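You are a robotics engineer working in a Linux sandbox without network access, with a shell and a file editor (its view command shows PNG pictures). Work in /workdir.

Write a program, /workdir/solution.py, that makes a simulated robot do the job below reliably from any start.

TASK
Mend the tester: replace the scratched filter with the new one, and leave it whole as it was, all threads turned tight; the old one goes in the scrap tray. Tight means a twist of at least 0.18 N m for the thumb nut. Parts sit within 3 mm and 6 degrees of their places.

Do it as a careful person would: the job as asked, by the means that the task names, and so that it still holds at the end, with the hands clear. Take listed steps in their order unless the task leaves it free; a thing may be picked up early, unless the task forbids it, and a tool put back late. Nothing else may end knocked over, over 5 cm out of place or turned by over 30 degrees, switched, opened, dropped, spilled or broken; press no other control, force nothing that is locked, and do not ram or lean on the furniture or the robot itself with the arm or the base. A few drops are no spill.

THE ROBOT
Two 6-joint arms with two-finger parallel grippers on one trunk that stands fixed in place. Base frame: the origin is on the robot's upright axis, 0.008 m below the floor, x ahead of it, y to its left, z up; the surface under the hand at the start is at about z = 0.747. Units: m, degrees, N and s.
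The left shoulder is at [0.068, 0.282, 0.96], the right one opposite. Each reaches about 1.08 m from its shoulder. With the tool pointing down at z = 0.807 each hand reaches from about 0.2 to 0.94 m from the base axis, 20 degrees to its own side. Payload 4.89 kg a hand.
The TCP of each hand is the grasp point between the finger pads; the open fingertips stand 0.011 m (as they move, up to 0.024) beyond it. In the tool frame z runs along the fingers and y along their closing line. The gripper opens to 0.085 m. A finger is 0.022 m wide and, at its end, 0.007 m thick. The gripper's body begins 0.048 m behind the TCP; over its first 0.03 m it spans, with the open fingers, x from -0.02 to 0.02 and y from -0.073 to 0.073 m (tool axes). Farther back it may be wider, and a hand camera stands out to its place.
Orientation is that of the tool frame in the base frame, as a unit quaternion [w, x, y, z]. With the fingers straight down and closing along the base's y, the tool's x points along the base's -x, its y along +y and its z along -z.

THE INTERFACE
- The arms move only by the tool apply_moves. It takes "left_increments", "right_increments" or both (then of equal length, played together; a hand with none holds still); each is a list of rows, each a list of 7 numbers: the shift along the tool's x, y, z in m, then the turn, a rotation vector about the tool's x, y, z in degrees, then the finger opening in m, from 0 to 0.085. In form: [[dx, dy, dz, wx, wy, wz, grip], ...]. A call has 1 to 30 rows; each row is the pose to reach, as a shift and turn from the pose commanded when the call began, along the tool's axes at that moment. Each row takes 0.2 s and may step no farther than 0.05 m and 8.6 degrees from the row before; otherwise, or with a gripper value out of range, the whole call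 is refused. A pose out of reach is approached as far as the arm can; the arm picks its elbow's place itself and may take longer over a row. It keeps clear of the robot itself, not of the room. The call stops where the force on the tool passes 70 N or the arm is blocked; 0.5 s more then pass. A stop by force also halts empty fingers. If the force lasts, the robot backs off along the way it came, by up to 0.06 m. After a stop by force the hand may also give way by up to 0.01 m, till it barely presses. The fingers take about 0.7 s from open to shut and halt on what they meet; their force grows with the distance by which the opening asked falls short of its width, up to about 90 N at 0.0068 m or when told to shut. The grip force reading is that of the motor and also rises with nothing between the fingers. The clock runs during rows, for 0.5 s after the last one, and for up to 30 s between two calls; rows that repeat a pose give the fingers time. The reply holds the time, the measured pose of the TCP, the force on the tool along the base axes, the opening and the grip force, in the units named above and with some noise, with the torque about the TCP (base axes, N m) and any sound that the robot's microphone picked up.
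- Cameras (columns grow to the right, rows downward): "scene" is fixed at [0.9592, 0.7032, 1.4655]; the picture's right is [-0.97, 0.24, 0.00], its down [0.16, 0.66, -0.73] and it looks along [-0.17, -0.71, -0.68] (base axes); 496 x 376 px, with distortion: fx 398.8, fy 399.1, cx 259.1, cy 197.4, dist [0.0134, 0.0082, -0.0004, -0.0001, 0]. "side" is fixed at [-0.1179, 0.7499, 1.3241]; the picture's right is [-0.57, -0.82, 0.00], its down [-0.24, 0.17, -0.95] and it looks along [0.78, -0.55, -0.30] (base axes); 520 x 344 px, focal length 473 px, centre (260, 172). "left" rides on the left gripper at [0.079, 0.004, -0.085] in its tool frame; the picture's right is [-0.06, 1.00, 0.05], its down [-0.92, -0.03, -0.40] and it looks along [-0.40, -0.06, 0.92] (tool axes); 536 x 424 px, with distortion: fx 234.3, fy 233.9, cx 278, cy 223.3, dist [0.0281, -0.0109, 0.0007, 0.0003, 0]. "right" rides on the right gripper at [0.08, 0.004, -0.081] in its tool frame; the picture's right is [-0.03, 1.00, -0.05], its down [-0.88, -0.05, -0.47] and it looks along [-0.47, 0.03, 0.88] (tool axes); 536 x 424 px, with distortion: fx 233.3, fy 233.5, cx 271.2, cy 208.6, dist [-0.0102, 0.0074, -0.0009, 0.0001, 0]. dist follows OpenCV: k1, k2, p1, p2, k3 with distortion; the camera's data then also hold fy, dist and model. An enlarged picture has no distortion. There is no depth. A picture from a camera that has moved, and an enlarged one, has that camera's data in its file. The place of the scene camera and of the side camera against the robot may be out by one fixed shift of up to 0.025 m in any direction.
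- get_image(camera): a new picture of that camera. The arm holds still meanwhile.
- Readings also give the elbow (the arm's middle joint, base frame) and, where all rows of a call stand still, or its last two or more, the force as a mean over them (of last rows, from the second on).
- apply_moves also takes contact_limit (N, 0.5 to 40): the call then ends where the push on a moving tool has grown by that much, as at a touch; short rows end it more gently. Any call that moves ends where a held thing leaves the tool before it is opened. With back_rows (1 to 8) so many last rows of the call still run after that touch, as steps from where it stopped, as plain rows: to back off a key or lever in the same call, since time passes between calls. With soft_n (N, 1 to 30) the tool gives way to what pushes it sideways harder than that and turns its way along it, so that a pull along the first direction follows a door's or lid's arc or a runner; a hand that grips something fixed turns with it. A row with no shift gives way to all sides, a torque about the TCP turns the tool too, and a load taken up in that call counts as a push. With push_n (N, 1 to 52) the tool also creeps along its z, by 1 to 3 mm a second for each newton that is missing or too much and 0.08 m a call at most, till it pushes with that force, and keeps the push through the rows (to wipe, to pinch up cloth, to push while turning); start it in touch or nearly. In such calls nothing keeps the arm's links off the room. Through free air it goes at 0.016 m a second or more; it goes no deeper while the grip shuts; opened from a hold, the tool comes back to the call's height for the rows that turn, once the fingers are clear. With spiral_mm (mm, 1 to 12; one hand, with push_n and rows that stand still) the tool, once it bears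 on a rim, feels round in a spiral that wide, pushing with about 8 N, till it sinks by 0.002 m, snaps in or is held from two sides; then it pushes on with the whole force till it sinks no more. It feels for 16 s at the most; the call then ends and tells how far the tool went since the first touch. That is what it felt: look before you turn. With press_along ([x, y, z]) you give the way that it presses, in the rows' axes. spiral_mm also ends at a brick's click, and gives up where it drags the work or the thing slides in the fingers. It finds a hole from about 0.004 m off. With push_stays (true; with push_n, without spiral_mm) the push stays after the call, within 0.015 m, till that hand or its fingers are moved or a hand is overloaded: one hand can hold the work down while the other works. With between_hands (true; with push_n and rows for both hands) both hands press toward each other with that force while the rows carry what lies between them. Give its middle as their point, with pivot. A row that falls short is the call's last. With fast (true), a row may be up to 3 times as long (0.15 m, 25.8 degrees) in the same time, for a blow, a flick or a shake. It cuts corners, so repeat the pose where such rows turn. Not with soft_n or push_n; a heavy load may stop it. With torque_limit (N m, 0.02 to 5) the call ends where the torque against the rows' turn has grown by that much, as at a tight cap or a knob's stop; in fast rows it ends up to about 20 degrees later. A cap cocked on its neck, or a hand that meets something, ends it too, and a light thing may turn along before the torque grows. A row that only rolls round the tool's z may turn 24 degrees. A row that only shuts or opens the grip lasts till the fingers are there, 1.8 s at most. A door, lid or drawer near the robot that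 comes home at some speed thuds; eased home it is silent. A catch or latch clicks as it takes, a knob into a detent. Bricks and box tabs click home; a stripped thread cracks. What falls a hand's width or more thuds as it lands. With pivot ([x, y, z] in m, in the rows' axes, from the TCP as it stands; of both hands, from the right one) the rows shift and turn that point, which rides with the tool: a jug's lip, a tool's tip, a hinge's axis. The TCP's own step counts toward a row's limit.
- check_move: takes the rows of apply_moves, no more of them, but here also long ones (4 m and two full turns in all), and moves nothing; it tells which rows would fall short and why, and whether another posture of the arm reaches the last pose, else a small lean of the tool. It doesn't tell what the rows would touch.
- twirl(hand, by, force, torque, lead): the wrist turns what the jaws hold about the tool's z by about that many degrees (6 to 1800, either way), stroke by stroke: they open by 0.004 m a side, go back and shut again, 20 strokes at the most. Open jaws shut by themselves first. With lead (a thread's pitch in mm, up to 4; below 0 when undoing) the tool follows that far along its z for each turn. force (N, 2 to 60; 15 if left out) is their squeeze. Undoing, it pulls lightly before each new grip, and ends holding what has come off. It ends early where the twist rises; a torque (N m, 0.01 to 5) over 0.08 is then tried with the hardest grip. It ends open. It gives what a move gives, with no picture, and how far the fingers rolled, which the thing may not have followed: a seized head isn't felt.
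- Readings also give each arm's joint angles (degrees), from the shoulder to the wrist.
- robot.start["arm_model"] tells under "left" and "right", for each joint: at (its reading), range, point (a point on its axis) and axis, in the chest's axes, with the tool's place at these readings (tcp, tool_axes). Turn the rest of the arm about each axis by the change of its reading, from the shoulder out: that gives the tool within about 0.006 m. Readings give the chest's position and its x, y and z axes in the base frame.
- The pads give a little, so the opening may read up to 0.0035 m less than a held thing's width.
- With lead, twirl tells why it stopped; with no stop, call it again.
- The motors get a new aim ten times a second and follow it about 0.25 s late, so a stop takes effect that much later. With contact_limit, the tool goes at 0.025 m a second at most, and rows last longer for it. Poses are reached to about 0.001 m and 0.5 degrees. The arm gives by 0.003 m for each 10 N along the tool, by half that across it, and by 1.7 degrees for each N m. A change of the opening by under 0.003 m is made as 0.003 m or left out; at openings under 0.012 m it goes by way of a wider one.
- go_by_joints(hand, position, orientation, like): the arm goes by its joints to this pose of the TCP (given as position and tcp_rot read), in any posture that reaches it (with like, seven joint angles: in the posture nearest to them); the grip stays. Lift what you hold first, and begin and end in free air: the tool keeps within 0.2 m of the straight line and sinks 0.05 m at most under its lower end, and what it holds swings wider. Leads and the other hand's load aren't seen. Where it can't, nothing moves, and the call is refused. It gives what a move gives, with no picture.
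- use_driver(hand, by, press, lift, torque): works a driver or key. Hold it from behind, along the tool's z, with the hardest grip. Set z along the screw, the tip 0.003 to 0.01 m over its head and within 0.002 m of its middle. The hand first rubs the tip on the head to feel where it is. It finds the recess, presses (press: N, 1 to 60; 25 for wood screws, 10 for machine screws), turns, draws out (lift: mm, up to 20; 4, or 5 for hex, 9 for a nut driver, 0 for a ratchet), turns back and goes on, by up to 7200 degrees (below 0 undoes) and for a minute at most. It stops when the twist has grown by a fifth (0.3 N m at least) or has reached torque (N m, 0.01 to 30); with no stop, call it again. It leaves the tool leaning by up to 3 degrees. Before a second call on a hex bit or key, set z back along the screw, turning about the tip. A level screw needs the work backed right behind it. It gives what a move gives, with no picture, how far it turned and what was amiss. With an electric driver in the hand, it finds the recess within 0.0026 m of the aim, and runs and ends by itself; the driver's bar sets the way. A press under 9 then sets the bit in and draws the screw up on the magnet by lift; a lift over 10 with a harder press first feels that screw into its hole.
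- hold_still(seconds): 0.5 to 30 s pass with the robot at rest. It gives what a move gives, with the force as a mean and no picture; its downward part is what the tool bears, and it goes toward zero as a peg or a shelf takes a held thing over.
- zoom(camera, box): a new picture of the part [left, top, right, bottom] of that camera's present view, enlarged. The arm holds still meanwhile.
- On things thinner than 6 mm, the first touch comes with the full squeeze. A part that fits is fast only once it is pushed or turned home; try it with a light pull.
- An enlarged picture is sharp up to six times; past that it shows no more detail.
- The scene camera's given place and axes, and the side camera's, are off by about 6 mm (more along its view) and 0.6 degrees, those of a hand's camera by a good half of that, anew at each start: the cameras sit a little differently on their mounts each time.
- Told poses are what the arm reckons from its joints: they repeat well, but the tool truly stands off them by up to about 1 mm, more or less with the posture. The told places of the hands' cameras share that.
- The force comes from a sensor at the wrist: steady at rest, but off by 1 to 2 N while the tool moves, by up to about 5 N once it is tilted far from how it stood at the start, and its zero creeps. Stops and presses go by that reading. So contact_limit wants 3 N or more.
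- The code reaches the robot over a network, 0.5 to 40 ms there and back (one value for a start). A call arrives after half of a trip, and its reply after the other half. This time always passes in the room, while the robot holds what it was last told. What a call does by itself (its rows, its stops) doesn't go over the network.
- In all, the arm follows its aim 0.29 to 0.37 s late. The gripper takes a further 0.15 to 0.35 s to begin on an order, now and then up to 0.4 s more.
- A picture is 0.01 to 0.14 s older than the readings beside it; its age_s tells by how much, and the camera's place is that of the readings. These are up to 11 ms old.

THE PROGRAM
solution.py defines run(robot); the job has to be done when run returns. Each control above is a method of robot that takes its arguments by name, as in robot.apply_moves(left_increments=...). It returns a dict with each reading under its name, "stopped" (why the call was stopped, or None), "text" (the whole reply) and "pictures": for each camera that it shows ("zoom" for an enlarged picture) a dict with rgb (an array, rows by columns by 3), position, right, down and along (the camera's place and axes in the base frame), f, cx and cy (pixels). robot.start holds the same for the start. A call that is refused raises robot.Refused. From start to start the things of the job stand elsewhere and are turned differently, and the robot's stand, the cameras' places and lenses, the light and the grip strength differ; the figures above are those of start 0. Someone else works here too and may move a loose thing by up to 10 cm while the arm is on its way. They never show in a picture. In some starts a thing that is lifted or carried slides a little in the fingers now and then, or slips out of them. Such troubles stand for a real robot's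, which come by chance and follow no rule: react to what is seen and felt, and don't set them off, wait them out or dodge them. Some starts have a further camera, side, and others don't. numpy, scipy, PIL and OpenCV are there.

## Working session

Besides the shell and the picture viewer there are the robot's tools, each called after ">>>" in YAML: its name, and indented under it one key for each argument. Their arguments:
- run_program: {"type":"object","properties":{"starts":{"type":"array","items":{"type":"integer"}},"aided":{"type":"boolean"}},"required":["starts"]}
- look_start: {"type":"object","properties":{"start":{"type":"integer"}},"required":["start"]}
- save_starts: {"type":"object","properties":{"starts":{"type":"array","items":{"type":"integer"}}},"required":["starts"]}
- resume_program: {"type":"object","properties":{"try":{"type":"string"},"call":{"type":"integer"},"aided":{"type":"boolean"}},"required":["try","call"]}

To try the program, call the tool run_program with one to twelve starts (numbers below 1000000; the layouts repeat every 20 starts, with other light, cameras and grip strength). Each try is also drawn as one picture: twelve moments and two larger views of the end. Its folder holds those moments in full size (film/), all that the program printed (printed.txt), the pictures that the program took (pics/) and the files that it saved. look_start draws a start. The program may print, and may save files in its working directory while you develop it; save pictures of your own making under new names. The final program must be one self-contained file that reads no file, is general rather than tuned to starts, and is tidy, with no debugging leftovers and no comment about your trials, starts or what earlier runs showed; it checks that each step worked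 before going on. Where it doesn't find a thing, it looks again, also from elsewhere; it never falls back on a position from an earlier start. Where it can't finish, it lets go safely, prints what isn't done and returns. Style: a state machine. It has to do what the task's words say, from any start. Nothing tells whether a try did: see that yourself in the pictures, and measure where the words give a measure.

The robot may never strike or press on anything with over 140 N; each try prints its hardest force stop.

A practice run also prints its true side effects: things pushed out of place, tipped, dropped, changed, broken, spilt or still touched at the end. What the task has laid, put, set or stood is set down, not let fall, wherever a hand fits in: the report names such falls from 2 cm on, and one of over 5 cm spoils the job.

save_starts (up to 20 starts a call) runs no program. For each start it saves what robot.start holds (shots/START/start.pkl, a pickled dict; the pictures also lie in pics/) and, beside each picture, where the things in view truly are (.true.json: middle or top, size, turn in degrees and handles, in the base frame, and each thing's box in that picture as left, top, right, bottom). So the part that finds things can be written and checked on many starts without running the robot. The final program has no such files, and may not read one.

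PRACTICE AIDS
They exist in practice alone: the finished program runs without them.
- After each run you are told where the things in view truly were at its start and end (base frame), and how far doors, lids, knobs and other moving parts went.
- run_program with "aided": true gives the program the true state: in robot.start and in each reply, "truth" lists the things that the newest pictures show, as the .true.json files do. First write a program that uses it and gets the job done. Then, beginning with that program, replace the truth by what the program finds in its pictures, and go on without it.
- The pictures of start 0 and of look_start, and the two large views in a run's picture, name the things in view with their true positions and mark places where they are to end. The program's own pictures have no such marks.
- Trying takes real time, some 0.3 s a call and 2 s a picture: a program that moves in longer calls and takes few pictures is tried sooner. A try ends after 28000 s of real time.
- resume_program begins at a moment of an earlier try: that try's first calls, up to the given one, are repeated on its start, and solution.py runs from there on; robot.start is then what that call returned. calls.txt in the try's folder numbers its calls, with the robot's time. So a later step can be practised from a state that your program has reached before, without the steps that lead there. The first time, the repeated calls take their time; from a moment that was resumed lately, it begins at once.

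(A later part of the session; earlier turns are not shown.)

```bash
cd /workdir && wc -l src/*.py && cat src/g_job.py
```

```text
  242 src/a_arm.py
  300 src/b_shapes.py
  281 src/c_vision.py
  127 src/d_hand.py
  240 src/e_bench.py
  154 src/f_plan.py
  536 src/g_job.py
 1880 total


# ---------------------------------------------------------------- the job

THREAD, PITCH = 8 * MM, 1.25 * MM   # how far a nut runs on its stud, in all and in one turn
TIGHT, TIGHT_ENOUGH = 0.255, 0.22   # N m
PATIENCE = 16                       # attempts and setbacks at one step


class State(Enum):
    SURVEY = auto()
    CHOOSE = auto()
    SEARCH = auto()
    APPROACH = auto()
    GRASP = auto()
    UNSCREW = auto()
    PRY = auto()
    LIFT = auto()
    CARRY = auto()
    SET_DOWN = auto()
    INSERT = auto()
    START_THREAD = auto()
    SCREW = auto()
    TIGHTEN = auto()
    RELEASE = auto()
    VERIFY = auto()
    RECOVER = auto()
    GIVE_UP = auto()
    WITHDRAW = auto()
    END = auto()


class Job:
    """The state machine; each state has a method of its name, which returns the next state."""

    def __init__(self, robot):
        link = Link(robot)
        self.hands = [Hand(link, side) for side in ("left", "right")]     # the working one first
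        self.bench = self.planner = self.plan = None
        self.steps = []           # the parts still to be moved, each with its goal
        self.delivered = False    # whether the part of the first step was let go at its goal
        self.attempts = 0

    @property
    def hand(self):
        return self.hands[0]

    @property
    def part(self):
        return self.steps[0][0] if self.steps else None

    @property
    def goal(self):
        return self.steps[0][1]

    def run(self, state=State.SURVEY):
        while state is not State.END:
            note("STATE", state.name, self.part and self.part.name, self)
            try:
                state = getattr(self, state.name.lower())()
            except Trouble as trouble:
                print(f"{state.name.lower()}: {trouble}")
                note("TROUBLE", trouble)
                state = State.END if state in (State.GIVE_UP, State.WITHDRAW) else State.RECOVER
            self.attempts += state in (State.APPROACH, State.SEARCH, State.RECOVER)
            if self.attempts > PATIENCE:
                state, self.attempts = State.GIVE_UP, 0

    # -------------------------------------------- moving and looking

    def travel(self, goal):
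        hand = self.hand
        for corner in self.planner.route(hand, goal):
            stopped = hand.move(corner, step=0.025 if hand.load else 0.035, rest=2 * (corner is goal))
            if stopped:
                raise Trouble(f"stopped on the way: {stopped}")
        if norm(hand.pose.p - goal.p) > 3 * MM:
            hand.move(goal, rest=2)
        if norm(hand.pose.p - goal.p) > 5 * MM:
            raise Trouble("the arm fell short")

    def hover(self, pose, z):
        """Go over the pose, with the fingertips or the load's foot at the level z."""
        self.travel(self.hand.within_reach(self.hand.above(pose, z), 1 * MM))

    def clear(self, pose):
        """Go straight to where the empty hand, over this pose, is just clear of the part."""
        top = self.bench.stud_top if self.part.mounted else self.part.top
        self.hand.move(self.hand.within_reach(self.hand.above(pose, top + 6 * MM), 0.0), step=0.015)

    def rise(self, z):
        """Go straight up till the hand and its load are above the level z."""
        hand = self.hand
        goal = hand.above(hand.aim, z)
        if goal.p[2] > hand.aim.p[2] and hand.move(hand.within_reach(goal, 0.0), step=5 * MM, contact_limit=7.0):
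            raise Trouble("the hand was stopped on its way up")

    def go_aside(self):
        """Bring a loose load over a free place, on a way high enough for a hold that is not well known."""
        hand, part, bench = self.hand, self.hand.load, self.bench
        hand.feel()
        if part and hand.grips(part) and not part.mounted:
            hand.load_has_slid()
            self.rise(bench.stud_top + 0.03)
            place = self.planner.onward(replace(self.plan, goal=Goal.BENCH)).place
            self.hover(place, bench.stud_top + 0.03)
            self.hover(place, bench.floor + 0.045)

    def let_go(self):
        """Set down by feel whatever is held, right where the hand is, and get clear."""
        hand, part, bench = self.hand, self.hand.load, self.bench
        if part and hand.grips(part):
            ground = bench.seat(part).p[2] if part.mounted else bench.table.top - 0.015
            hand.move(hand.pose.raised(ground - part.at(hand.pose @ hand.hold).bottom), 1.5 * MM, contact_limit=TOUCH)
        if part and not (hand.grips(part) and part.mounted):
            part.pose = hand.pose @ hand.hold
            bench.lose(part)
        hand.load = None
        hand.grip(max(hand.width, self.part.width) + 2 * GAP)
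        self.rise(bench.stud_top + 0.01)

    def look_round(self, point, *bodies):
        views = []
        for pose in self.planner.vantages(self.hand, point):
            self.travel(pose)
            views.append(self.hand.look(*bodies))
        return views

    def calibrate(self, size=0.0):
        """Learn how the camera sits on the hand, from views all round the tester."""
        hand, bench = self.hand, self.bench
        views = self.look_round(bench.base.pose.p, *bench.tester())
        mount = bench.fit_tester(views, 6 * MM, size, camera=1.0)
        for view in views:
            view.camera = view.camera @ mount
        note("calibrated", hand.side, (mount.p * 1e3).round(1), turn_vector(mount.R).round(2), bench.tester_match(views), bench.base.scale)
        if bench.tester_match(views) < 0.45:
            raise Trouble("the tester is not where it seemed to be")
        hand.mount, hand.calibrated = hand.mount @ mount, True

    def touch_eyepiece(self):
        """Feel how high the tester truly stands, which the camera alone cannot tell."""
        hand, bench = self.hand, self.bench
        direction = hand.arm_bearing(hand.pose)[0]
        rim = bench.bridge.place(UP * BRIDGE.height) - EYEPIECE_RIM * bench.bridge.mm * heading(direction)
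        contact = Pose(rim + UP * fingertip(0.0), hand_axes(direction))
        hand.grip(0.0)
        self.travel(contact.raised(0.022))
        if not hand.lower(contact.raised(-0.022)):
            raise Trouble("the eyepiece was not felt")
        error = UP * (hand.pose.p - contact.p)[2]
        note("touch", error)
        bench.set_tester(bench.base.pose.moved(error), bench.base.scale)
        hand.mount = hand.mount @ Pose(error @ (hand.pose @ hand.bracket).R)
        hand.move(contact.raised(0.04))

    def check_tester(self):
        """Measure the tester's place from where the hand is; it is lost if it is not seen there."""
        bench = self.bench
        if bench.base not in bench.sure:
            views = [self.hand.look(*bench.tester())]
            note("tester", bench.base.pose.p * 1e3, round(bench.base.pose.yaw, 2))
            bench.fit_tester(views, 2.5 * MM)
            note("tester", bench.base.pose.p * 1e3, round(bench.base.pose.yaw, 2), round(bench.tester_match(views), 2))
            if bench.tester_match(views) < 0.4:
                bench.lose(bench.base)

    def check(self, thing):
        """Measure a thing's place from where the hand is; it is lost if it is not seen there."""
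        bench = self.bench
        if thing not in bench.sure and not bench.lost:
            match = bench.settle(thing, [self.hand.look(thing)], 3 * MM)
            note("check", thing.name, ((match.body.pose.p - thing.pose.p) * 1e3).round(2), round(match.edges, 2), round(match.paint, 2), round(match.seen, 2))
            if match.good:
                thing.pose = match.body.pose
            else:
                bench.lose(thing)

    def thread_left(self, look=False):
        """How far the held nut is above its seat."""
        hand, nut = self.hand, self.part
        if look:
            match = self.bench.settle(nut, [hand.look(nut)], 0.0)
            note("nut", ((match.body.pose.p - nut.pose.p) * 1e3).round(2), round(match.edges, 2))
            if match.good:
                hand.hold = hand.pose.inverse() @ nut.pose.at_height(match.body.pose.p[2])
        note("left", round(((hand.pose @ hand.hold).p[2] - self.bench.seat(nut).p[2]) * 1e3, 2))
        return (hand.pose @ hand.hold).p[2] - self.bench.seat(nut).p[2]

    def found_on_seat(self, part):
        """Whether a part that was last known over its seat is on it."""
        bench = self.bench
        if part not in bench.parts or norm((part.pose.p - bench.seat(part).p)[:2]) > 0.01:
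            return False
        part.pose, part.mounted = bench.seat(part), True
        match = bench.settle(part, self.look_round(part.middle, part, part.at(part.pose.raised(0.01))), 0.0)
        note("seat", round(match.edges, 2), round(match.paint, 2), round(match.seen, 2))
        part.pose, part.mounted = match.body.pose, match.good
        return part.mounted

    def found_near(self, thing, centre, radius):
        """Look round a place for a thing, and then closely at whatever looks like it."""
        bench, tried = self.bench, []
        area = Body("area", Shape([Solid("", 0, 60, radius / MM)]), level([*centre[:2], bench.floor]))
        for guess in bench.guesses(thing, self.look_round(centre, area), centre, radius):
            body = guess.body
            if guess.score > 0.25 and len(tried) < 4 and all(norm(body.middle - middle) > 0.02 for middle in tried):
                tried.append(body.middle)
                views = self.look_round(body.middle, *(body.at(body.pose.moved(shift)) for shift in disc(0.025, 0.025)))
                match = bench.guesses(body, views, body.middle, 0.02)[0]
                note("guess", body.middle.round(3), round(guess.score, 2), match.body.middle.round(3), round(match.body.pose.tilt), round(match.edges, 2), round(match.paint, 2), round(match.seen, 2), REC.things(thing.name))
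                if match.good and match.edges > 0.5:
                    thing.pose = match.body.plain_pose()
                    return True
        return False

    # -------------------------------------------- states

    def survey(self):
        """Find the board, the tester, the new filter and the tray, and choose the working hand."""
        board = find_board([hand.look() if self.attempts else hand.first_view for hand in self.hands]).body.pose
        views = {}
        for hand in self.hands:
            aside = (0.17 + 0.04 * (self.attempts % 2)) * hand.sign * np.sign(board.R[1, 0]) * board.R[:, 0]
            spot = board.p + aside + [-0.05 - 0.04 * (self.attempts % 3), 0, 0.3]
            hand.move(hand.within_reach(Pose(spot, FINGERS_DOWN), 0.02), rest=2)
            views[hand] = hand.look()
        both = list(views.values())
        board = find_board(both)
        bench = self.bench = Bench(board.body)
        self.planner = Planner(bench)
        if board.edges < 0.33 or not bench.seek_tester(both, 0.36, size=1.0):
            raise Trouble("the tester was not found")
        work = [bench.seat(nut).p + 0.05 * UP for nut in bench.nuts] + [bench.board.place([np.mean(RAILS), 0, 50])]
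        self.hands.sort(key=lambda hand: -min(hand.slack(Pose(point, FINGERS_DOWN)) for point in work))
        self.hands[1].move(self.hands[1].home)
        self.calibrate(size=1.0)
        self.touch_eyepiece()
        views[self.hand].camera = views[self.hand].told @ self.hand.mount
        board = replace(bench.board, pose=bench.board.pose.at_height(bench.floor), scale=bench.base.scale)
        bench.board = refine(board, both, bench.things(), [0.01, 0.01, 0, 0, 0, 2], 6 * MM).body
        for thing in (bench.tray, bench.new):
            bench.seek(thing, both, bench.board.pose.p, 0.4)
        self.steps = [*((part, Goal.BENCH) for part in bench.stack), (bench.old, Goal.TRAY),
                      *((part, Goal.SEAT) for part in [bench.new, *reversed(bench.stack)])]
        self.attempts = 0
        return State.CHOOSE

    def choose(self):
        """Tick off the step if it has worked, and go on to what is due."""
        bench, part = self.bench, self.part
        if bench.lost:
            return State.SEARCH
        if self.delivered and part.mounted == (self.goal is Goal.SEAT) and bench.in_tray(part) == (self.goal is Goal.TRAY):
            self.steps.pop(0)
            self.planner.failed.clear()
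            self.attempts = 0
        self.delivered = False
        return State.APPROACH if self.steps else State.WITHDRAW

    def search(self):
        """Find a lost thing: where it was last known, then farther round, then all over the board and before it."""
        bench, thing = self.bench, self.bench.lost[0]
        before = thing.middle
        self.rise(bench.stud_top + 0.01)
        if thing is bench.base:
            bench.seek_tester(self.look_round(thing.middle), 0.15)
            views = self.look_round(thing.middle, *bench.tester())
            bench.fit_tester(views, 3 * MM)
            found = bench.tester_match(views) > 0.45
        else:
            places = [(thing.middle, 0.1), (thing.middle, 0.21)]
            places += [(bench.board.place([x, 0, 0]) - bench.away * out, 0.21) for out in (0.03, 0.25) for x in (180, -180)]
            found = self.found_on_seat(thing) or any(self.found_near(thing, *place) for place in places)
        if not found:
            self.attempts += PATIENCE // 3
            raise Trouble(f"the {thing.name} was not found")
        if thing in bench.parts and norm(thing.pose.p - bench.seat(thing).p) < 2.5 * MM:
            thing.mounted = True
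        bench.lost.remove(thing)
        if norm(thing.middle - before) < 6 * MM:
            bench.sure.append(thing)
        return State.CARRY if self.hand.load else State.CHOOSE

    def approach(self):
        """Plan the transfer, go over the part and measure where it is."""
        bench, part, planned = self.bench, self.part, replace(self.part)
        plan = self.plan = self.planner.plan(self.hands, part, self.goal)
        if not plan and self.goal is Goal.TRAY and bench.in_tray(part):     # it has slipped into a corner of the tray
            self.delivered = True
            return State.CHOOSE
        if not plan:
            bench.lose(part)
            raise Trouble(f"no hand can get at the {part.name}")
        note("plan", plan.hand.side, plan.goal.name, plan.hold.p * 1e3, plan.hand.posture(plan.pick), plan.hand.posture(plan.place), plan.target.p)
        if plan.hand is not self.hand:
            self.travel(self.hand.home)
            self.hands.reverse()
        if not self.hand.calibrated:
            self.calibrate()
        if self.hand.width > part.width + 3 * GAP:
            self.hand.unclasp(part)
        self.hover(plan.pick, bench.stud_top + 0.025 if part.mounted else part.top + 0.035)
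        bench.track(self.hand.look(), part)
        if part.mounted:
            self.check_tester()
        self.check(part)
        shift, angle = part.offset(planned)
        if bench.lost or shift > 6 * MM or angle > 5:
            return State.CHOOSE
        plan.pick = part.pose @ planned.pose.inverse() @ plan.pick
        return State.GRASP

    def grasp(self):
        hand, part, plan, bench = self.hand, self.part, self.plan, self.bench
        bench.sure.clear()
        self.planner.failed.append(plan.pick)
        hand.unclasp(part)
        self.clear(plan.pick)
        hand.lower(plan.pick, step=5 * MM)
        if norm(hand.pose.p - plan.pick.p) > 2.5 * MM:
            raise Trouble(f"the fingers met something on the way to the {part.name}")
        hand.unloaded = hand.feel()[2]
        hand.clasp(part, LIGHT if part.shape is NUT else FIRM)
        self.planner.failed.pop()
        hand.load, hand.hold = part, plan.hold
        if part.mounted and part.shape is NUT:
            return State.SCREW if self.goal is Goal.SEAT else State.UNSCREW
        return State.PRY if part.mounted and part in (bench.old, bench.new) else State.LIFT

    def unscrew(self):
        """Ease the nut while pressing the tester down, then turn it past the thread's end and try it with a light pull."""
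        hand, nut = self.hand, self.part
        hand.clasp(nut, HARD)
        hand.push(4 * MM)
        hand.roll(max(hand.sweep(-1), -30.0), step=3.0)
        hand.push(-4 * MM)
        for _ in range(16):
            hand.regrip(hand.sweep(1), LIGHT)
            hand.roll(hand.sweep(-1), PITCH)
            if self.thread_left() > THREAD + PITCH and self.thread_left(look=True) > THREAD - 2 * MM and not hand.held_back():
                return State.LIFT
        raise Trouble("the thumb nut does not come off")

    def pry(self):
        """Free the filter; where it sits tight, lever it out so that the base stays down."""
        hand, pick = self.hand, self.hand.aim
        if not hand.held_back():
            return State.LIFT
        hand.clasp(self.part, HARD)
        for degrees in (11, 15, -15):
            heel = np.array([-np.sign(degrees) * FINGER_HALF_WIDTH, 0, fingertip(self.part.width)])
            levered = pick @ Pose(heel, turn([0, degrees, 0])) @ Pose(-heel)
            hand.move(levered.raised(-1 * MM), step=0.5 * MM, rest=2)
            hand.move(hand.aim.at_height(hand.pose.p[2]))
            note(REC.things(self.part.name), REC.things("tester base"))
            if not hand.held_back():
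                hand.move(hand.aim.raised(4 * MM))
                hand.move(pick.raised(0.012), step=2 * MM)
                return State.LIFT
        hand.move(pick, step=0.5 * MM)
        raise Trouble(f"the {self.part.name} does not come out")

    def lift(self):
        hand, part = self.hand, self.part
        height = self.planner.headroom(hand.pose @ hand.hold, part.mounted)
        stopped = hand.move(hand.aim.raised(height), step=5 * MM, contact_limit=6.0)
        if stopped or not hand.grips(part) or (part.mounted and hand.burden() > 3.8):
            raise Trouble(f"the {part.name} did not come free")
        part.mounted = False
        return State.CARRY

    def carry(self):
        """Bring the part over its place, and see that neither the place nor the hold has changed on the way."""
        hand, part, bench = self.hand, self.part, self.bench
        for _ in range(4):
            if bench.lost:
                return State.SEARCH
            plan = self.plan = self.planner.onward(self.plan)
            threading = plan.goal is Goal.SEAT and part.shape is NUT
            if threading:
                plan.place = Pose(plan.place.p, hand_axes(hand.arm_bearing(plan.place)[0] + Arm.ROLL_LIMIT - 3))
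            self.hover(plan.place, bench.stud_top + 0.012 if plan.goal is Goal.SEAT else part.at(plan.target).bottom + 0.035)
            bench.track(hand.look(), part)
            slid = hand.load_has_slid()
            if slid and threading:
                plan.goal = Goal.BENCH
            if not slid and not bench.lost:
                return State.INSERT if plan.goal is Goal.SEAT else State.SET_DOWN
        raise Trouble(f"the {part.name} keeps sliding")

    def set_down(self):
        hand, place = self.hand, self.plan.place
        hand.move(place.raised(0.03), step=0.015)
        if hand.lower(place.raised(8 * MM), step=5 * MM) or not hand.lower(place.raised(-0.015)):
            self.planner.failed.append(place)
            raise Trouble(f"the {self.part.name} cannot be set down there")
        note("down", (hand.pose.p - place.p) * 1e3)
        return State.RELEASE

    def insert(self):
        """Lower the part onto the studs or into the pocket; where it catches, wiggle it."""
        hand, part, plan, bench = self.hand, self.part, self.plan, self.bench
        if not part.shape.round:     # a plate hides the tester
            across = bench.base.pose.R[:, 1]
            self.travel(hand.pose.moved(-0.075 * across * np.sign(across @ hand.pose.p)))
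        self.check_tester()
        if bench.lost:
            return State.SEARCH
        place, plan.target = bench.seat(part) @ plan.target.inverse() @ plan.place, bench.seat(part)
        plan.place = place.moved(plan.target.p - (place @ hand.hold).p)
        tips = plan.place.p[2] + bench.stud_top - plan.target.p[2]     # the hand's level when the part meets the studs
        home = tips - 1.5 * MM if part.shape is NUT else plan.place.p[2] + 2.2 * MM
        stages = [(tips - 0.015, 1 * MM), (plan.place.p[2] + 7 * MM, 5 * MM), (plan.place.p[2] - 5 * MM, 1 * MM)]
        aim, reaches = plan.place.at_height(tips + 4 * MM), [1.0, 1.4, 1.8, 2.4, 3.0]
        while True:
            hand.move(aim, step=0.015, rest=1)
            hand.sink(aim, stages)
            note("down", (hand.pose.p - plan.place.p) * 1e3, (hand.pose.p[2] - tips) * 1e3)
            if hand.pose.p[2] < home:
                break
            if not reaches:
                raise Trouble(f"the {part.name} does not go into its place")
            hand.wiggle(reaches.pop(0) * MM)
            aim = Pose(hand.pose.p, aim.R)
        part.mounted = True
        if part is bench.new:
            hand.push(6 * MM)
            hand.push(-6 * MM)
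        return State.START_THREAD if part.shape is NUT else State.RELEASE

    def start_thread(self):
        """Turn the nut on the stud's end till the thread holds it against a light pull."""
        hand = self.hand
        for stroke in range(4):
            hand.push((0.7 if stroke < 2 else 1.8) * MM)
            met = hand.roll(hand.sweep(1), PITCH, torque_limit=0.1)
            hand.regrip(hand.sweep(-1), LIGHT)
            if (met or stroke) and hand.held_back():
                return State.SCREW
        if self.thread_left(look=True) < THREAD - 2.5 * MM:
            return State.SCREW
        self.plan.goal = Goal.BENCH
        return State.UNSCREW

    def screw(self):
        """Run the nut down, slowly for the last turns, till it meets the bridge."""
        hand = self.hand
        left = self.thread_left(look=True)
        for _ in range(24):
            free = (left - 2.2 * MM) / PITCH * 360
            degrees, step = (free, 23.5) if free > 40 else (150.0, 5.0)
            met = hand.roll(min(hand.sweep(1), degrees), PITCH, step, torque_limit=0.1)
            left = self.thread_left(look=bool(met))
            if met and left < 2.5 * MM:
                return State.TIGHTEN
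            if left < -3.5 * MM:
                break
            if met or hand.sweep(1) < 20:
                hand.regrip(hand.sweep(-1), LIGHT)
        raise Trouble("the thumb nut does not run down")

    def tighten(self):
        """Twist the nut home by small steps, pressing the tester down so that it does not turn along."""
        hand, readings, strained = self.hand, [0.0] * 4, 0
        hand.unclasp(self.part)
        hand.roll(min(hand.sweep(1) - 120.0, 0.0) // 30 * 30)
        zero = hand.torque
        hand.clasp(self.part, HARD)
        hand.push(7 * MM)
        for _ in range(60):
            hand.roll(1.5)
            readings.append(hand.torque - zero)
            twist = np.median(readings[-5:])     # single readings jump
            strained += twist > 0.08
            if twist > TIGHT or strained > 28:
                break
        note("twist", round(twist, 2), REC.things("thumb nut"), REC.things("tester base"))
        hand.push(-6 * MM)
        if twist < TIGHT_ENOUGH:
            raise Trouble("the thumb nut is not tight yet")
        return State.RELEASE

    def release(self):
        hand, part, plan = self.hand, self.part, self.plan
        if not hand.grips(part):
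            raise Trouble(f"the {part.name} slipped out")
        part.pose = plan.target.moved((part.at(hand.pose @ hand.hold).middle - part.at(plan.target).middle) * [1, 1, 0])
        hand.unclasp(part)
        hand.load = None
        self.delivered = plan.goal is self.goal and plan.target.tilt < 1
        self.bench.sure.clear()
        self.clear(hand.aim)
        return State.VERIFY

    def verify(self):
        """Look whether the part has stayed where it was put."""
        hand, part = self.hand, self.part
        hand.move(hand.within_reach(hand.aim.raised(0.025), 1 * MM), step=0.015, rest=2)
        if self.plan.goal is Goal.TRAY:
            self.check(self.bench.tray)
        if part.mounted:
            self.check_tester()
        self.check(part)
        return State.CHOOSE

    def recover(self):
        """After a setback: set down whatever is still held, so as to take it anew."""
        hand = self.hand
        if not self.steps:
            hand.move(hand.within_reach(hand.pose.at_height(hand.home.p[2])))
            return State.SURVEY
        self.bench.sure.clear()
        self.go_aside()
        self.let_go()
        return State.CHOOSE

    def give_up(self):
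        """Say what is not done, and set down whatever is still held."""
        for part, goal in self.steps:
            print(f"Not done: the {part.name} was not {goal.value}.")
        if not self.steps:
            print("Not done: the tester was not found, and nothing was changed.")
            return State.END
        with suppress(Trouble):
            self.go_aside()
        self.let_go()
        return State.WITHDRAW

    def withdraw(self):
        self.travel(self.hand.home)
        return State.END


def run(robot):
    Job(robot).run()
```

```bash
cd /workdir && cat src/a_arm.py src/d_hand.py
```

```text
"""Replace the scratched filter of the lens tester and put the tester together again."""
from contextlib import suppress
from dataclasses import dataclass, replace
from enum import Enum, auto
from functools import cached_property, lru_cache
from itertools import chain, islice, product

import cv2
import numpy as np
from scipy.spatial.transform import Rotation

MM = 0.001
UP = np.array([0.0, 0.0, 1.0])
FINGERS_DOWN = np.diag([-1.0, 1.0, -1.0])
FINGER_HALF_WIDTH = 11 * MM


# ---------------------------------------------------------------- geometry

def turn(vector):
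    """Rotation matrix of a rotation vector in degrees."""
    return cv2.Rodrigues(np.radians(np.asarray(vector, float)))[0]


def turn_vector(matrix):
    return Rotation.from_matrix(matrix).as_rotvec(degrees=True)


def heading(degrees):
    return np.array([np.cos(np.radians(degrees)), np.sin(np.radians(degrees)), 0.0])


def bearing(vector):
    return float(np.degrees(np.arctan2(vector[1], vector[0])))


def wrap(degrees, period=360.0):
    return (degrees + period / 2) % period - period / 2


def norm(vector):
    return float(np.linalg.norm(vector))


def unit(vectors):
    return vectors / np.maximum(np.linalg.norm(vectors, axis=-1, keepdims=True), 1e-12)


def swing(start, end):
    """The shortest rotation vector that takes one direction to another."""
    axis = np.cross(start, end)
    angle = np.degrees(np.arctan2(norm(axis), np.dot(start, end)))
    return (unit(axis) if norm(axis) > 1e-9 else heading(0)) * angle


class Pose:
    """A rigid placement: a position p and a rotation matrix R."""

    def __init__(self, p=(0, 0, 0), R=None):
        self.p = np.array(p, float)
        self.R = np.eye(3) if R is None else np.array(R, float)

    def __matmul__(self, other):
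        return Pose(self.p + self.R @ other.p, self.R @ other.R)

    def __call__(self, points):
        return np.asarray(points, float) @ self.R.T + self.p

    def inverse(self):
        return Pose(-self.R.T @ self.p, self.R.T)

    def moved(self, shift):
        return Pose(self.p + shift, self.R)

    def raised(self, height):
        return self.moved(UP * height)

    def at_height(self, z):
        return self.raised(z - self.p[2])

    @property
    def yaw(self):
        return bearing(self.R[:, 0])

    @property
    def tilt(self):
        return norm(swing(UP, self.R[:, 2]))


def level(position, yaw=0.0):
    return Pose(position, turn(UP * yaw))


def hand_axes(roll, lean=(0, 0, 0)):
    """Tool axes: fingers down, rolled about the vertical, then leant by a rotation vector."""
    return turn(lean) @ turn(UP * roll) @ FINGERS_DOWN


def fingertip(opening):
    """How far the fingertips stand beyond the TCP; they swing on an arc."""
    return float(np.sqrt(0.0575 ** 2 - (opening / 2 - 0.0057) ** 2) - 0.033)


# ---------------------------------------------------------------- the arms

class Trouble(Exception):
    """A step did not work; the state machine looks again and repeats it."""


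class Link:
    """The robot, with its latest readings."""

    def __init__(self, robot):
        self.robot = robot
        self.readings = dict(robot.start)

    def call(self, control, **arguments):
        try:
            reply = getattr(self.robot, control)(**arguments)
        except self.robot.Refused as refusal:
            raise Trouble(f"{control} was refused: {refusal}") from None
        self.readings.update(reply)
        return reply


class Arm:
    """One arm: what it can reach, and its moves."""

    OPEN = 0.085
    ROLL_LIMIT, LEAN_LIMIT = 168.0, 58.0

    def __init__(self, link, side):
        self.link, self.side = link, side
        self.sign = 1.0 if side == "left" else -1.0
        model = link.readings["arm_model"][side]
        points = np.array(model["point"])
        across = np.array(model["axis"][1])
        flat = points - np.outer(points @ across, across)
        self.shoulder = points[0] + link.readings["chest position"]
        self.length = norm(flat[3] - flat[1]) + norm(flat[4] - flat[3])
        self.wrist_link = norm(flat[6] - flat[5] - np.dot(flat[6] - flat[5], model["axis"][6]) * np.array(model["axis"][6]))
        self.side_offset = float((points[5] - points[0]) @ across)
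        self.hand_length = abs(float((model["tcp"] - points[5]) @ model["axis"][6]))
        self.opening = self.OPEN
        self.aim = self.pose     # the commanded pose, from which rows are reckoned

    def reading(self, name):
        return self.link.readings[f"{self.side}_{name}"]

    @property
    def pose(self):
        w, x, y, z = self.reading("tcp_rot")
        return Pose(self.reading("position"), Rotation.from_quat([x, y, z, w]).as_matrix())

    @property
    def width(self):
        return self.reading("width")

    @property
    def torque(self):
        return self.reading("ft_torque")[2]

    def arm_bearing(self, pose):
        """Direction of the arm's plane, and the wrist's distance and height in it."""
        wrist = pose.p - self.hand_length * pose.R[:, 2] - self.shoulder
        distance = np.sqrt(max(wrist[0] ** 2 + wrist[1] ** 2 - self.side_offset ** 2, 1e-6))
        return bearing(wrist) - np.degrees(np.arctan2(self.side_offset, distance)), distance, wrist[2]

    def slack(self, pose):
        """How much farther the arm could stretch at this pose; below zero it is out of reach."""
        direction, distance, height = self.arm_bearing(pose)
        outward = unit(np.array([-pose.R[2, 2], pose.R[:, 2] @ heading(direction)]))
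        return self.length - norm(np.array([distance, height]) - self.wrist_link * outward)

    def posture(self, pose):
        """The pose's roll against the arm's plane, and its lean."""
        lean = swing(-UP, pose.R[:, 2])
        roll = bearing((turn(-lean) @ pose.R @ FINGERS_DOWN)[:, 0])
        return wrap(roll - self.arm_bearing(pose)[0]), lean

    def reaches(self, pose, spare=3 * MM):
        roll, lean = self.posture(pose)
        return norm(lean) < self.LEAN_LIMIT and abs(roll) <= self.ROLL_LIMIT + 1 and self.slack(pose) > spare

    def sweep(self, sense):
        """How far the wrist can still roll clockwise (sense 1) or back (-1)."""
        return sense * self.ROLL_LIMIT + self.posture(self.aim)[0]

    def play(self, rows, **options):
        """Play rows of shift and turn; returns why the arm stopped short, or None."""
        rows = [[float(value) for value in row] + [float(self.opening)] for row in rows]
        stopped = self.link.call("apply_moves", **{f"{self.side}_increments": rows}, **options)["stopped"]
        self.aim = self.pose if stopped else self.aim @ Pose(rows[-1][:3], turn(rows[-1][3:6]))
        return stopped

    def within_reach(self, pose, spare=3 * MM):
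        """The pose, drawn back toward the shoulder as far as it takes."""
        for _ in range(6):
            pose = pose.moved(-heading(self.arm_bearing(pose)[0]) * 1.1 * max(spare - self.slack(pose), 0.0))
        return pose

    def line(self, start, goal, step, degrees=7.5):
        """Poses along a straight line that ease in and out and never pass the wrist's stops."""
        one, two = (np.r_[pose.p, self.posture(pose)[0] + self.arm_bearing(pose)[0], self.posture(pose)[1]]
                    for pose in (start, goal))
        rows = max(norm((two - one)[:3]) / step, norm((two - one)[3:]) / degrees)
        speed = np.ones(int(np.ceil(rows + 1.0)) if rows > 0.5 else 1)
        speed[[0, -1]] = 0.5
        points = one + np.outer(np.cumsum(speed) / speed.sum(), two - one)
        return [Pose(point[:3], hand_axes(point[3], point[4:])) for point in points]

    def move(self, goal, step=0.04, rest=0, **options):
        """Go straight to the pose; returns why the arm stopped short, or None."""
        path = self.line(self.aim, goal, step) + [goal] * rest
        for first in range(0, len(path), 30):
            steps = [self.aim.inverse() @ pose for pose in path[first:first + 30]]
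            stopped = self.play([np.r_[s.p, turn_vector(s.R)] for s in steps], **options)
            if stopped:
                return stopped
        if norm(self.reading("contact_force")) < 3.0:
            error = self.aim.inverse() @ self.pose
            share = 0.25 if norm(error.p) < 3 * MM else 1.0
            self.aim = self.aim @ Pose(share * error.p, turn(share * turn_vector(error.R)))
        return None

    def push(self, distance):
        """Shift along the tool's axis and come to rest; against something, each mm makes about 3 N."""
        return self.play([[0, 0, distance, 0, 0, 0]] * 2)

    def roll(self, degrees, pitch=0.0, step=23.5, **options):
        """Roll about the tool's axis (clockwise from behind), advancing along it by the pitch for each turn."""
        count = max(int(np.ceil(abs(degrees) / step)), 1)
        return self.play(np.outer(np.arange(1, count + 1) / count, [0, 0, pitch * degrees / 360, 0, 0, degrees]), **options)

    def grip(self, opening):
        self.opening = float(np.clip(opening, 0.0, self.OPEN))
        return self.play([np.zeros(6)])

    def feel(self, rows=3):
        """The mean force on the tool at rest."""
        self.play([np.zeros(6)] * rows)
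        return np.array(self.reading("mean force"))


# ---------------------------------------------------------------- the hands

GAP = 4 * MM                                    # between an open finger and the part
LIGHT, FIRM, HARD = 4 * MM, 5.5 * MM, 9 * MM    # by which the opening asked falls short of the part's width
TOUCH = 3.0                                     # N


class Hand(Arm):
    """An arm with its camera and the part that it holds."""

    def __init__(self, link, side):
        super().__init__(link, side)
        self.mount, self.calibrated = Pose(), False     # how the camera truly sits, against its told place
        self.load, self.hold = None, None               # the held part, and its pose in the tool's frame
        self.unloaded = 0.0                             # the upward force that the sensor reads with nothing held
        self.first_view = self.view(link.readings["pictures"][side])
        self.bracket = self.pose.inverse() @ self.first_view.told
        self.home = Pose([0.40, self.sign * 0.39, 1.08], FINGERS_DOWN)

    def view(self, picture):
        return View(picture, self.mount, [Body("hand", hand_shape(round(self.width / MM), False), self.pose, skin=-2)])

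    def look(self, *bodies):
        """A new picture: the part of the view that frames the bodies or, without any, the whole view."""
        if self.load:
            self.load.pose = self.pose @ self.hold
        if bodies:
            size, points = self.first_view.size, np.vstack([body.hull for body in bodies])
            pixels = np.clip(self.first_view.project(points, self.pose @ self.bracket @ self.mount), 0, size)
            low, high = pixels.min(0) - 14, pixels.max(0) + 14
            share = max(((high - low) / size).max(), 0.2)
            if share < 0.85:
                corner = np.clip((low + high - size * share) / 2, 0, size * (1 - share))
                box = [int(edge) for edge in np.r_[corner, corner + size * share]]
                return self.view(self.link.call("zoom", camera=self.side, box=box)["pictures"]["zoom"])
        return self.view(self.link.call("get_image", camera=self.side)["pictures"][self.side])

    def bodies(self, pose):
        """The hand and its load as they would stand at this pose."""
        hand = Body("hand", hand_shape(round(self.width / MM)), pose)
        return [hand, self.load.at(pose @ self.hold)] if self.load else [hand]

    def above(self, pose, z):
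        """The pose, shifted so that the lowest point of the hand and its load lies at the level z."""
        return pose.raised(z - min(body.bottom for body in self.bodies(pose)))

    def grips(self, part):
        return max(part.width - 4 * MM, self.opening + 1 * MM) < self.width < part.width + 2 * MM

    def clasp(self, part, squeeze):
        self.grip(part.width - squeeze)
        if not self.grips(part):
            raise Trouble(f"the {part.name} is not between the fingers")

    def unclasp(self, part):
        self.grip(part.width + 2 * GAP)

    def regrip(self, degrees, squeeze):
        """Open, roll round the load, and take it again."""
        self.unclasp(self.load)
        self.roll(degrees)
        self.clasp(self.load, squeeze)

    def burden(self):
        """How hard the load pulls the hand down."""
        return self.unloaded - self.feel()[2]

    def held_back(self):
        """Whether the load stays fast under a light pull."""
        self.push(-1.8 * MM)
        fast = self.burden() > 2.0
        if fast:
            self.push(1.8 * MM)
        return fast

    def lower(self, goal, step=1 * MM):
        """Feel the way to the pose; returns whether something was touched."""
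        stopped = self.move(goal, step, contact_limit=TOUCH if step < 2 * MM else 1.6 * TOUCH)
        if self.load and not self.grips(self.load):
            raise Trouble(f"the {self.load.name} slipped out")
        return bool(stopped)

    def sink(self, pose, stages):
        """Go down over the pose till something is touched; each stage is a level and the step with which to reach it."""
        for z, step in stages:
            if z < self.pose.p[2] and self.lower(pose.at_height(z), step):
                break

    def wiggle(self, reach):
        """Press the load down lightly while circling and twisting it, so that it slips off the edge that it caught on."""
        steps = np.arange(1, 31)
        swell = np.sin(np.pi * steps / 30)[:, None]
        shifts = reach * swell * [heading(48 * step) for step in steps]
        twists = 0.9 * swell * np.outer(np.sin(0.57 * steps), UP) * (not self.load.shape.round)
        R = self.aim.R
        self.play(np.c_[shifts @ R, twists @ R], push_n=TOUCH, press_along=(-UP @ R).tolist())
        self.aim = self.aim.at_height(self.pose.p[2])

    def load_has_slid(self):
        """Look whether the load has slid along the pads or turned on them; the hold is taken on as it is seen."""
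        part, tool = self.load, self.pose
        expected = part.at(tool @ self.hold)
        views = [self.look(expected, part.at(expected.pose.moved(8 * MM * tool.R[:, 2])))]

        def fitted(x, z, pitch):
            def build(more):
                slide = more + [x * MM, 0, z * MM, 0, pitch, 0]
                return [nudge(expected, np.r_[tool.R @ slide[:3], tool.R @ slide[3:]])], Pose()

            spread = [1 * MM, 0.2 * MM, 2 * MM, 0, 2, 0]
            return judge(build(fit(build, spread, views, [], 1.2 * MM))[0][0], views, [])

        match = fitted(0, 0, 0)
        if match.edges < 0.7:
            rivals = [fitted(*slide) for slide in product((-3, 0, 3), (-3, 0, 3, 6, 9), (-7, 0, 7))]
            rival = max(rivals, key=lambda rival: rival.edges - 10 * norm(rival.body.middle - expected.middle))
            match = rival if rival.edges > match.edges + 0.15 else match
        shift, angle = match.body.offset(expected)
        note("hold", part.name, ((match.body.middle - expected.middle) @ tool.R * 1e3).round(1), round(angle, 1), round(match.edges, 2))
        slid = match.edges > 0.5 and (shift > 2.5 * MM or angle > 2.0)
        if slid:
            self.hold = tool.inverse() @ match.body.pose
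        elif match.edges > 0.6:
            self.hold = self.hold.moved((match.body.middle - expected.middle) @ tool.R * [1, 0, 0])
        return slid
```

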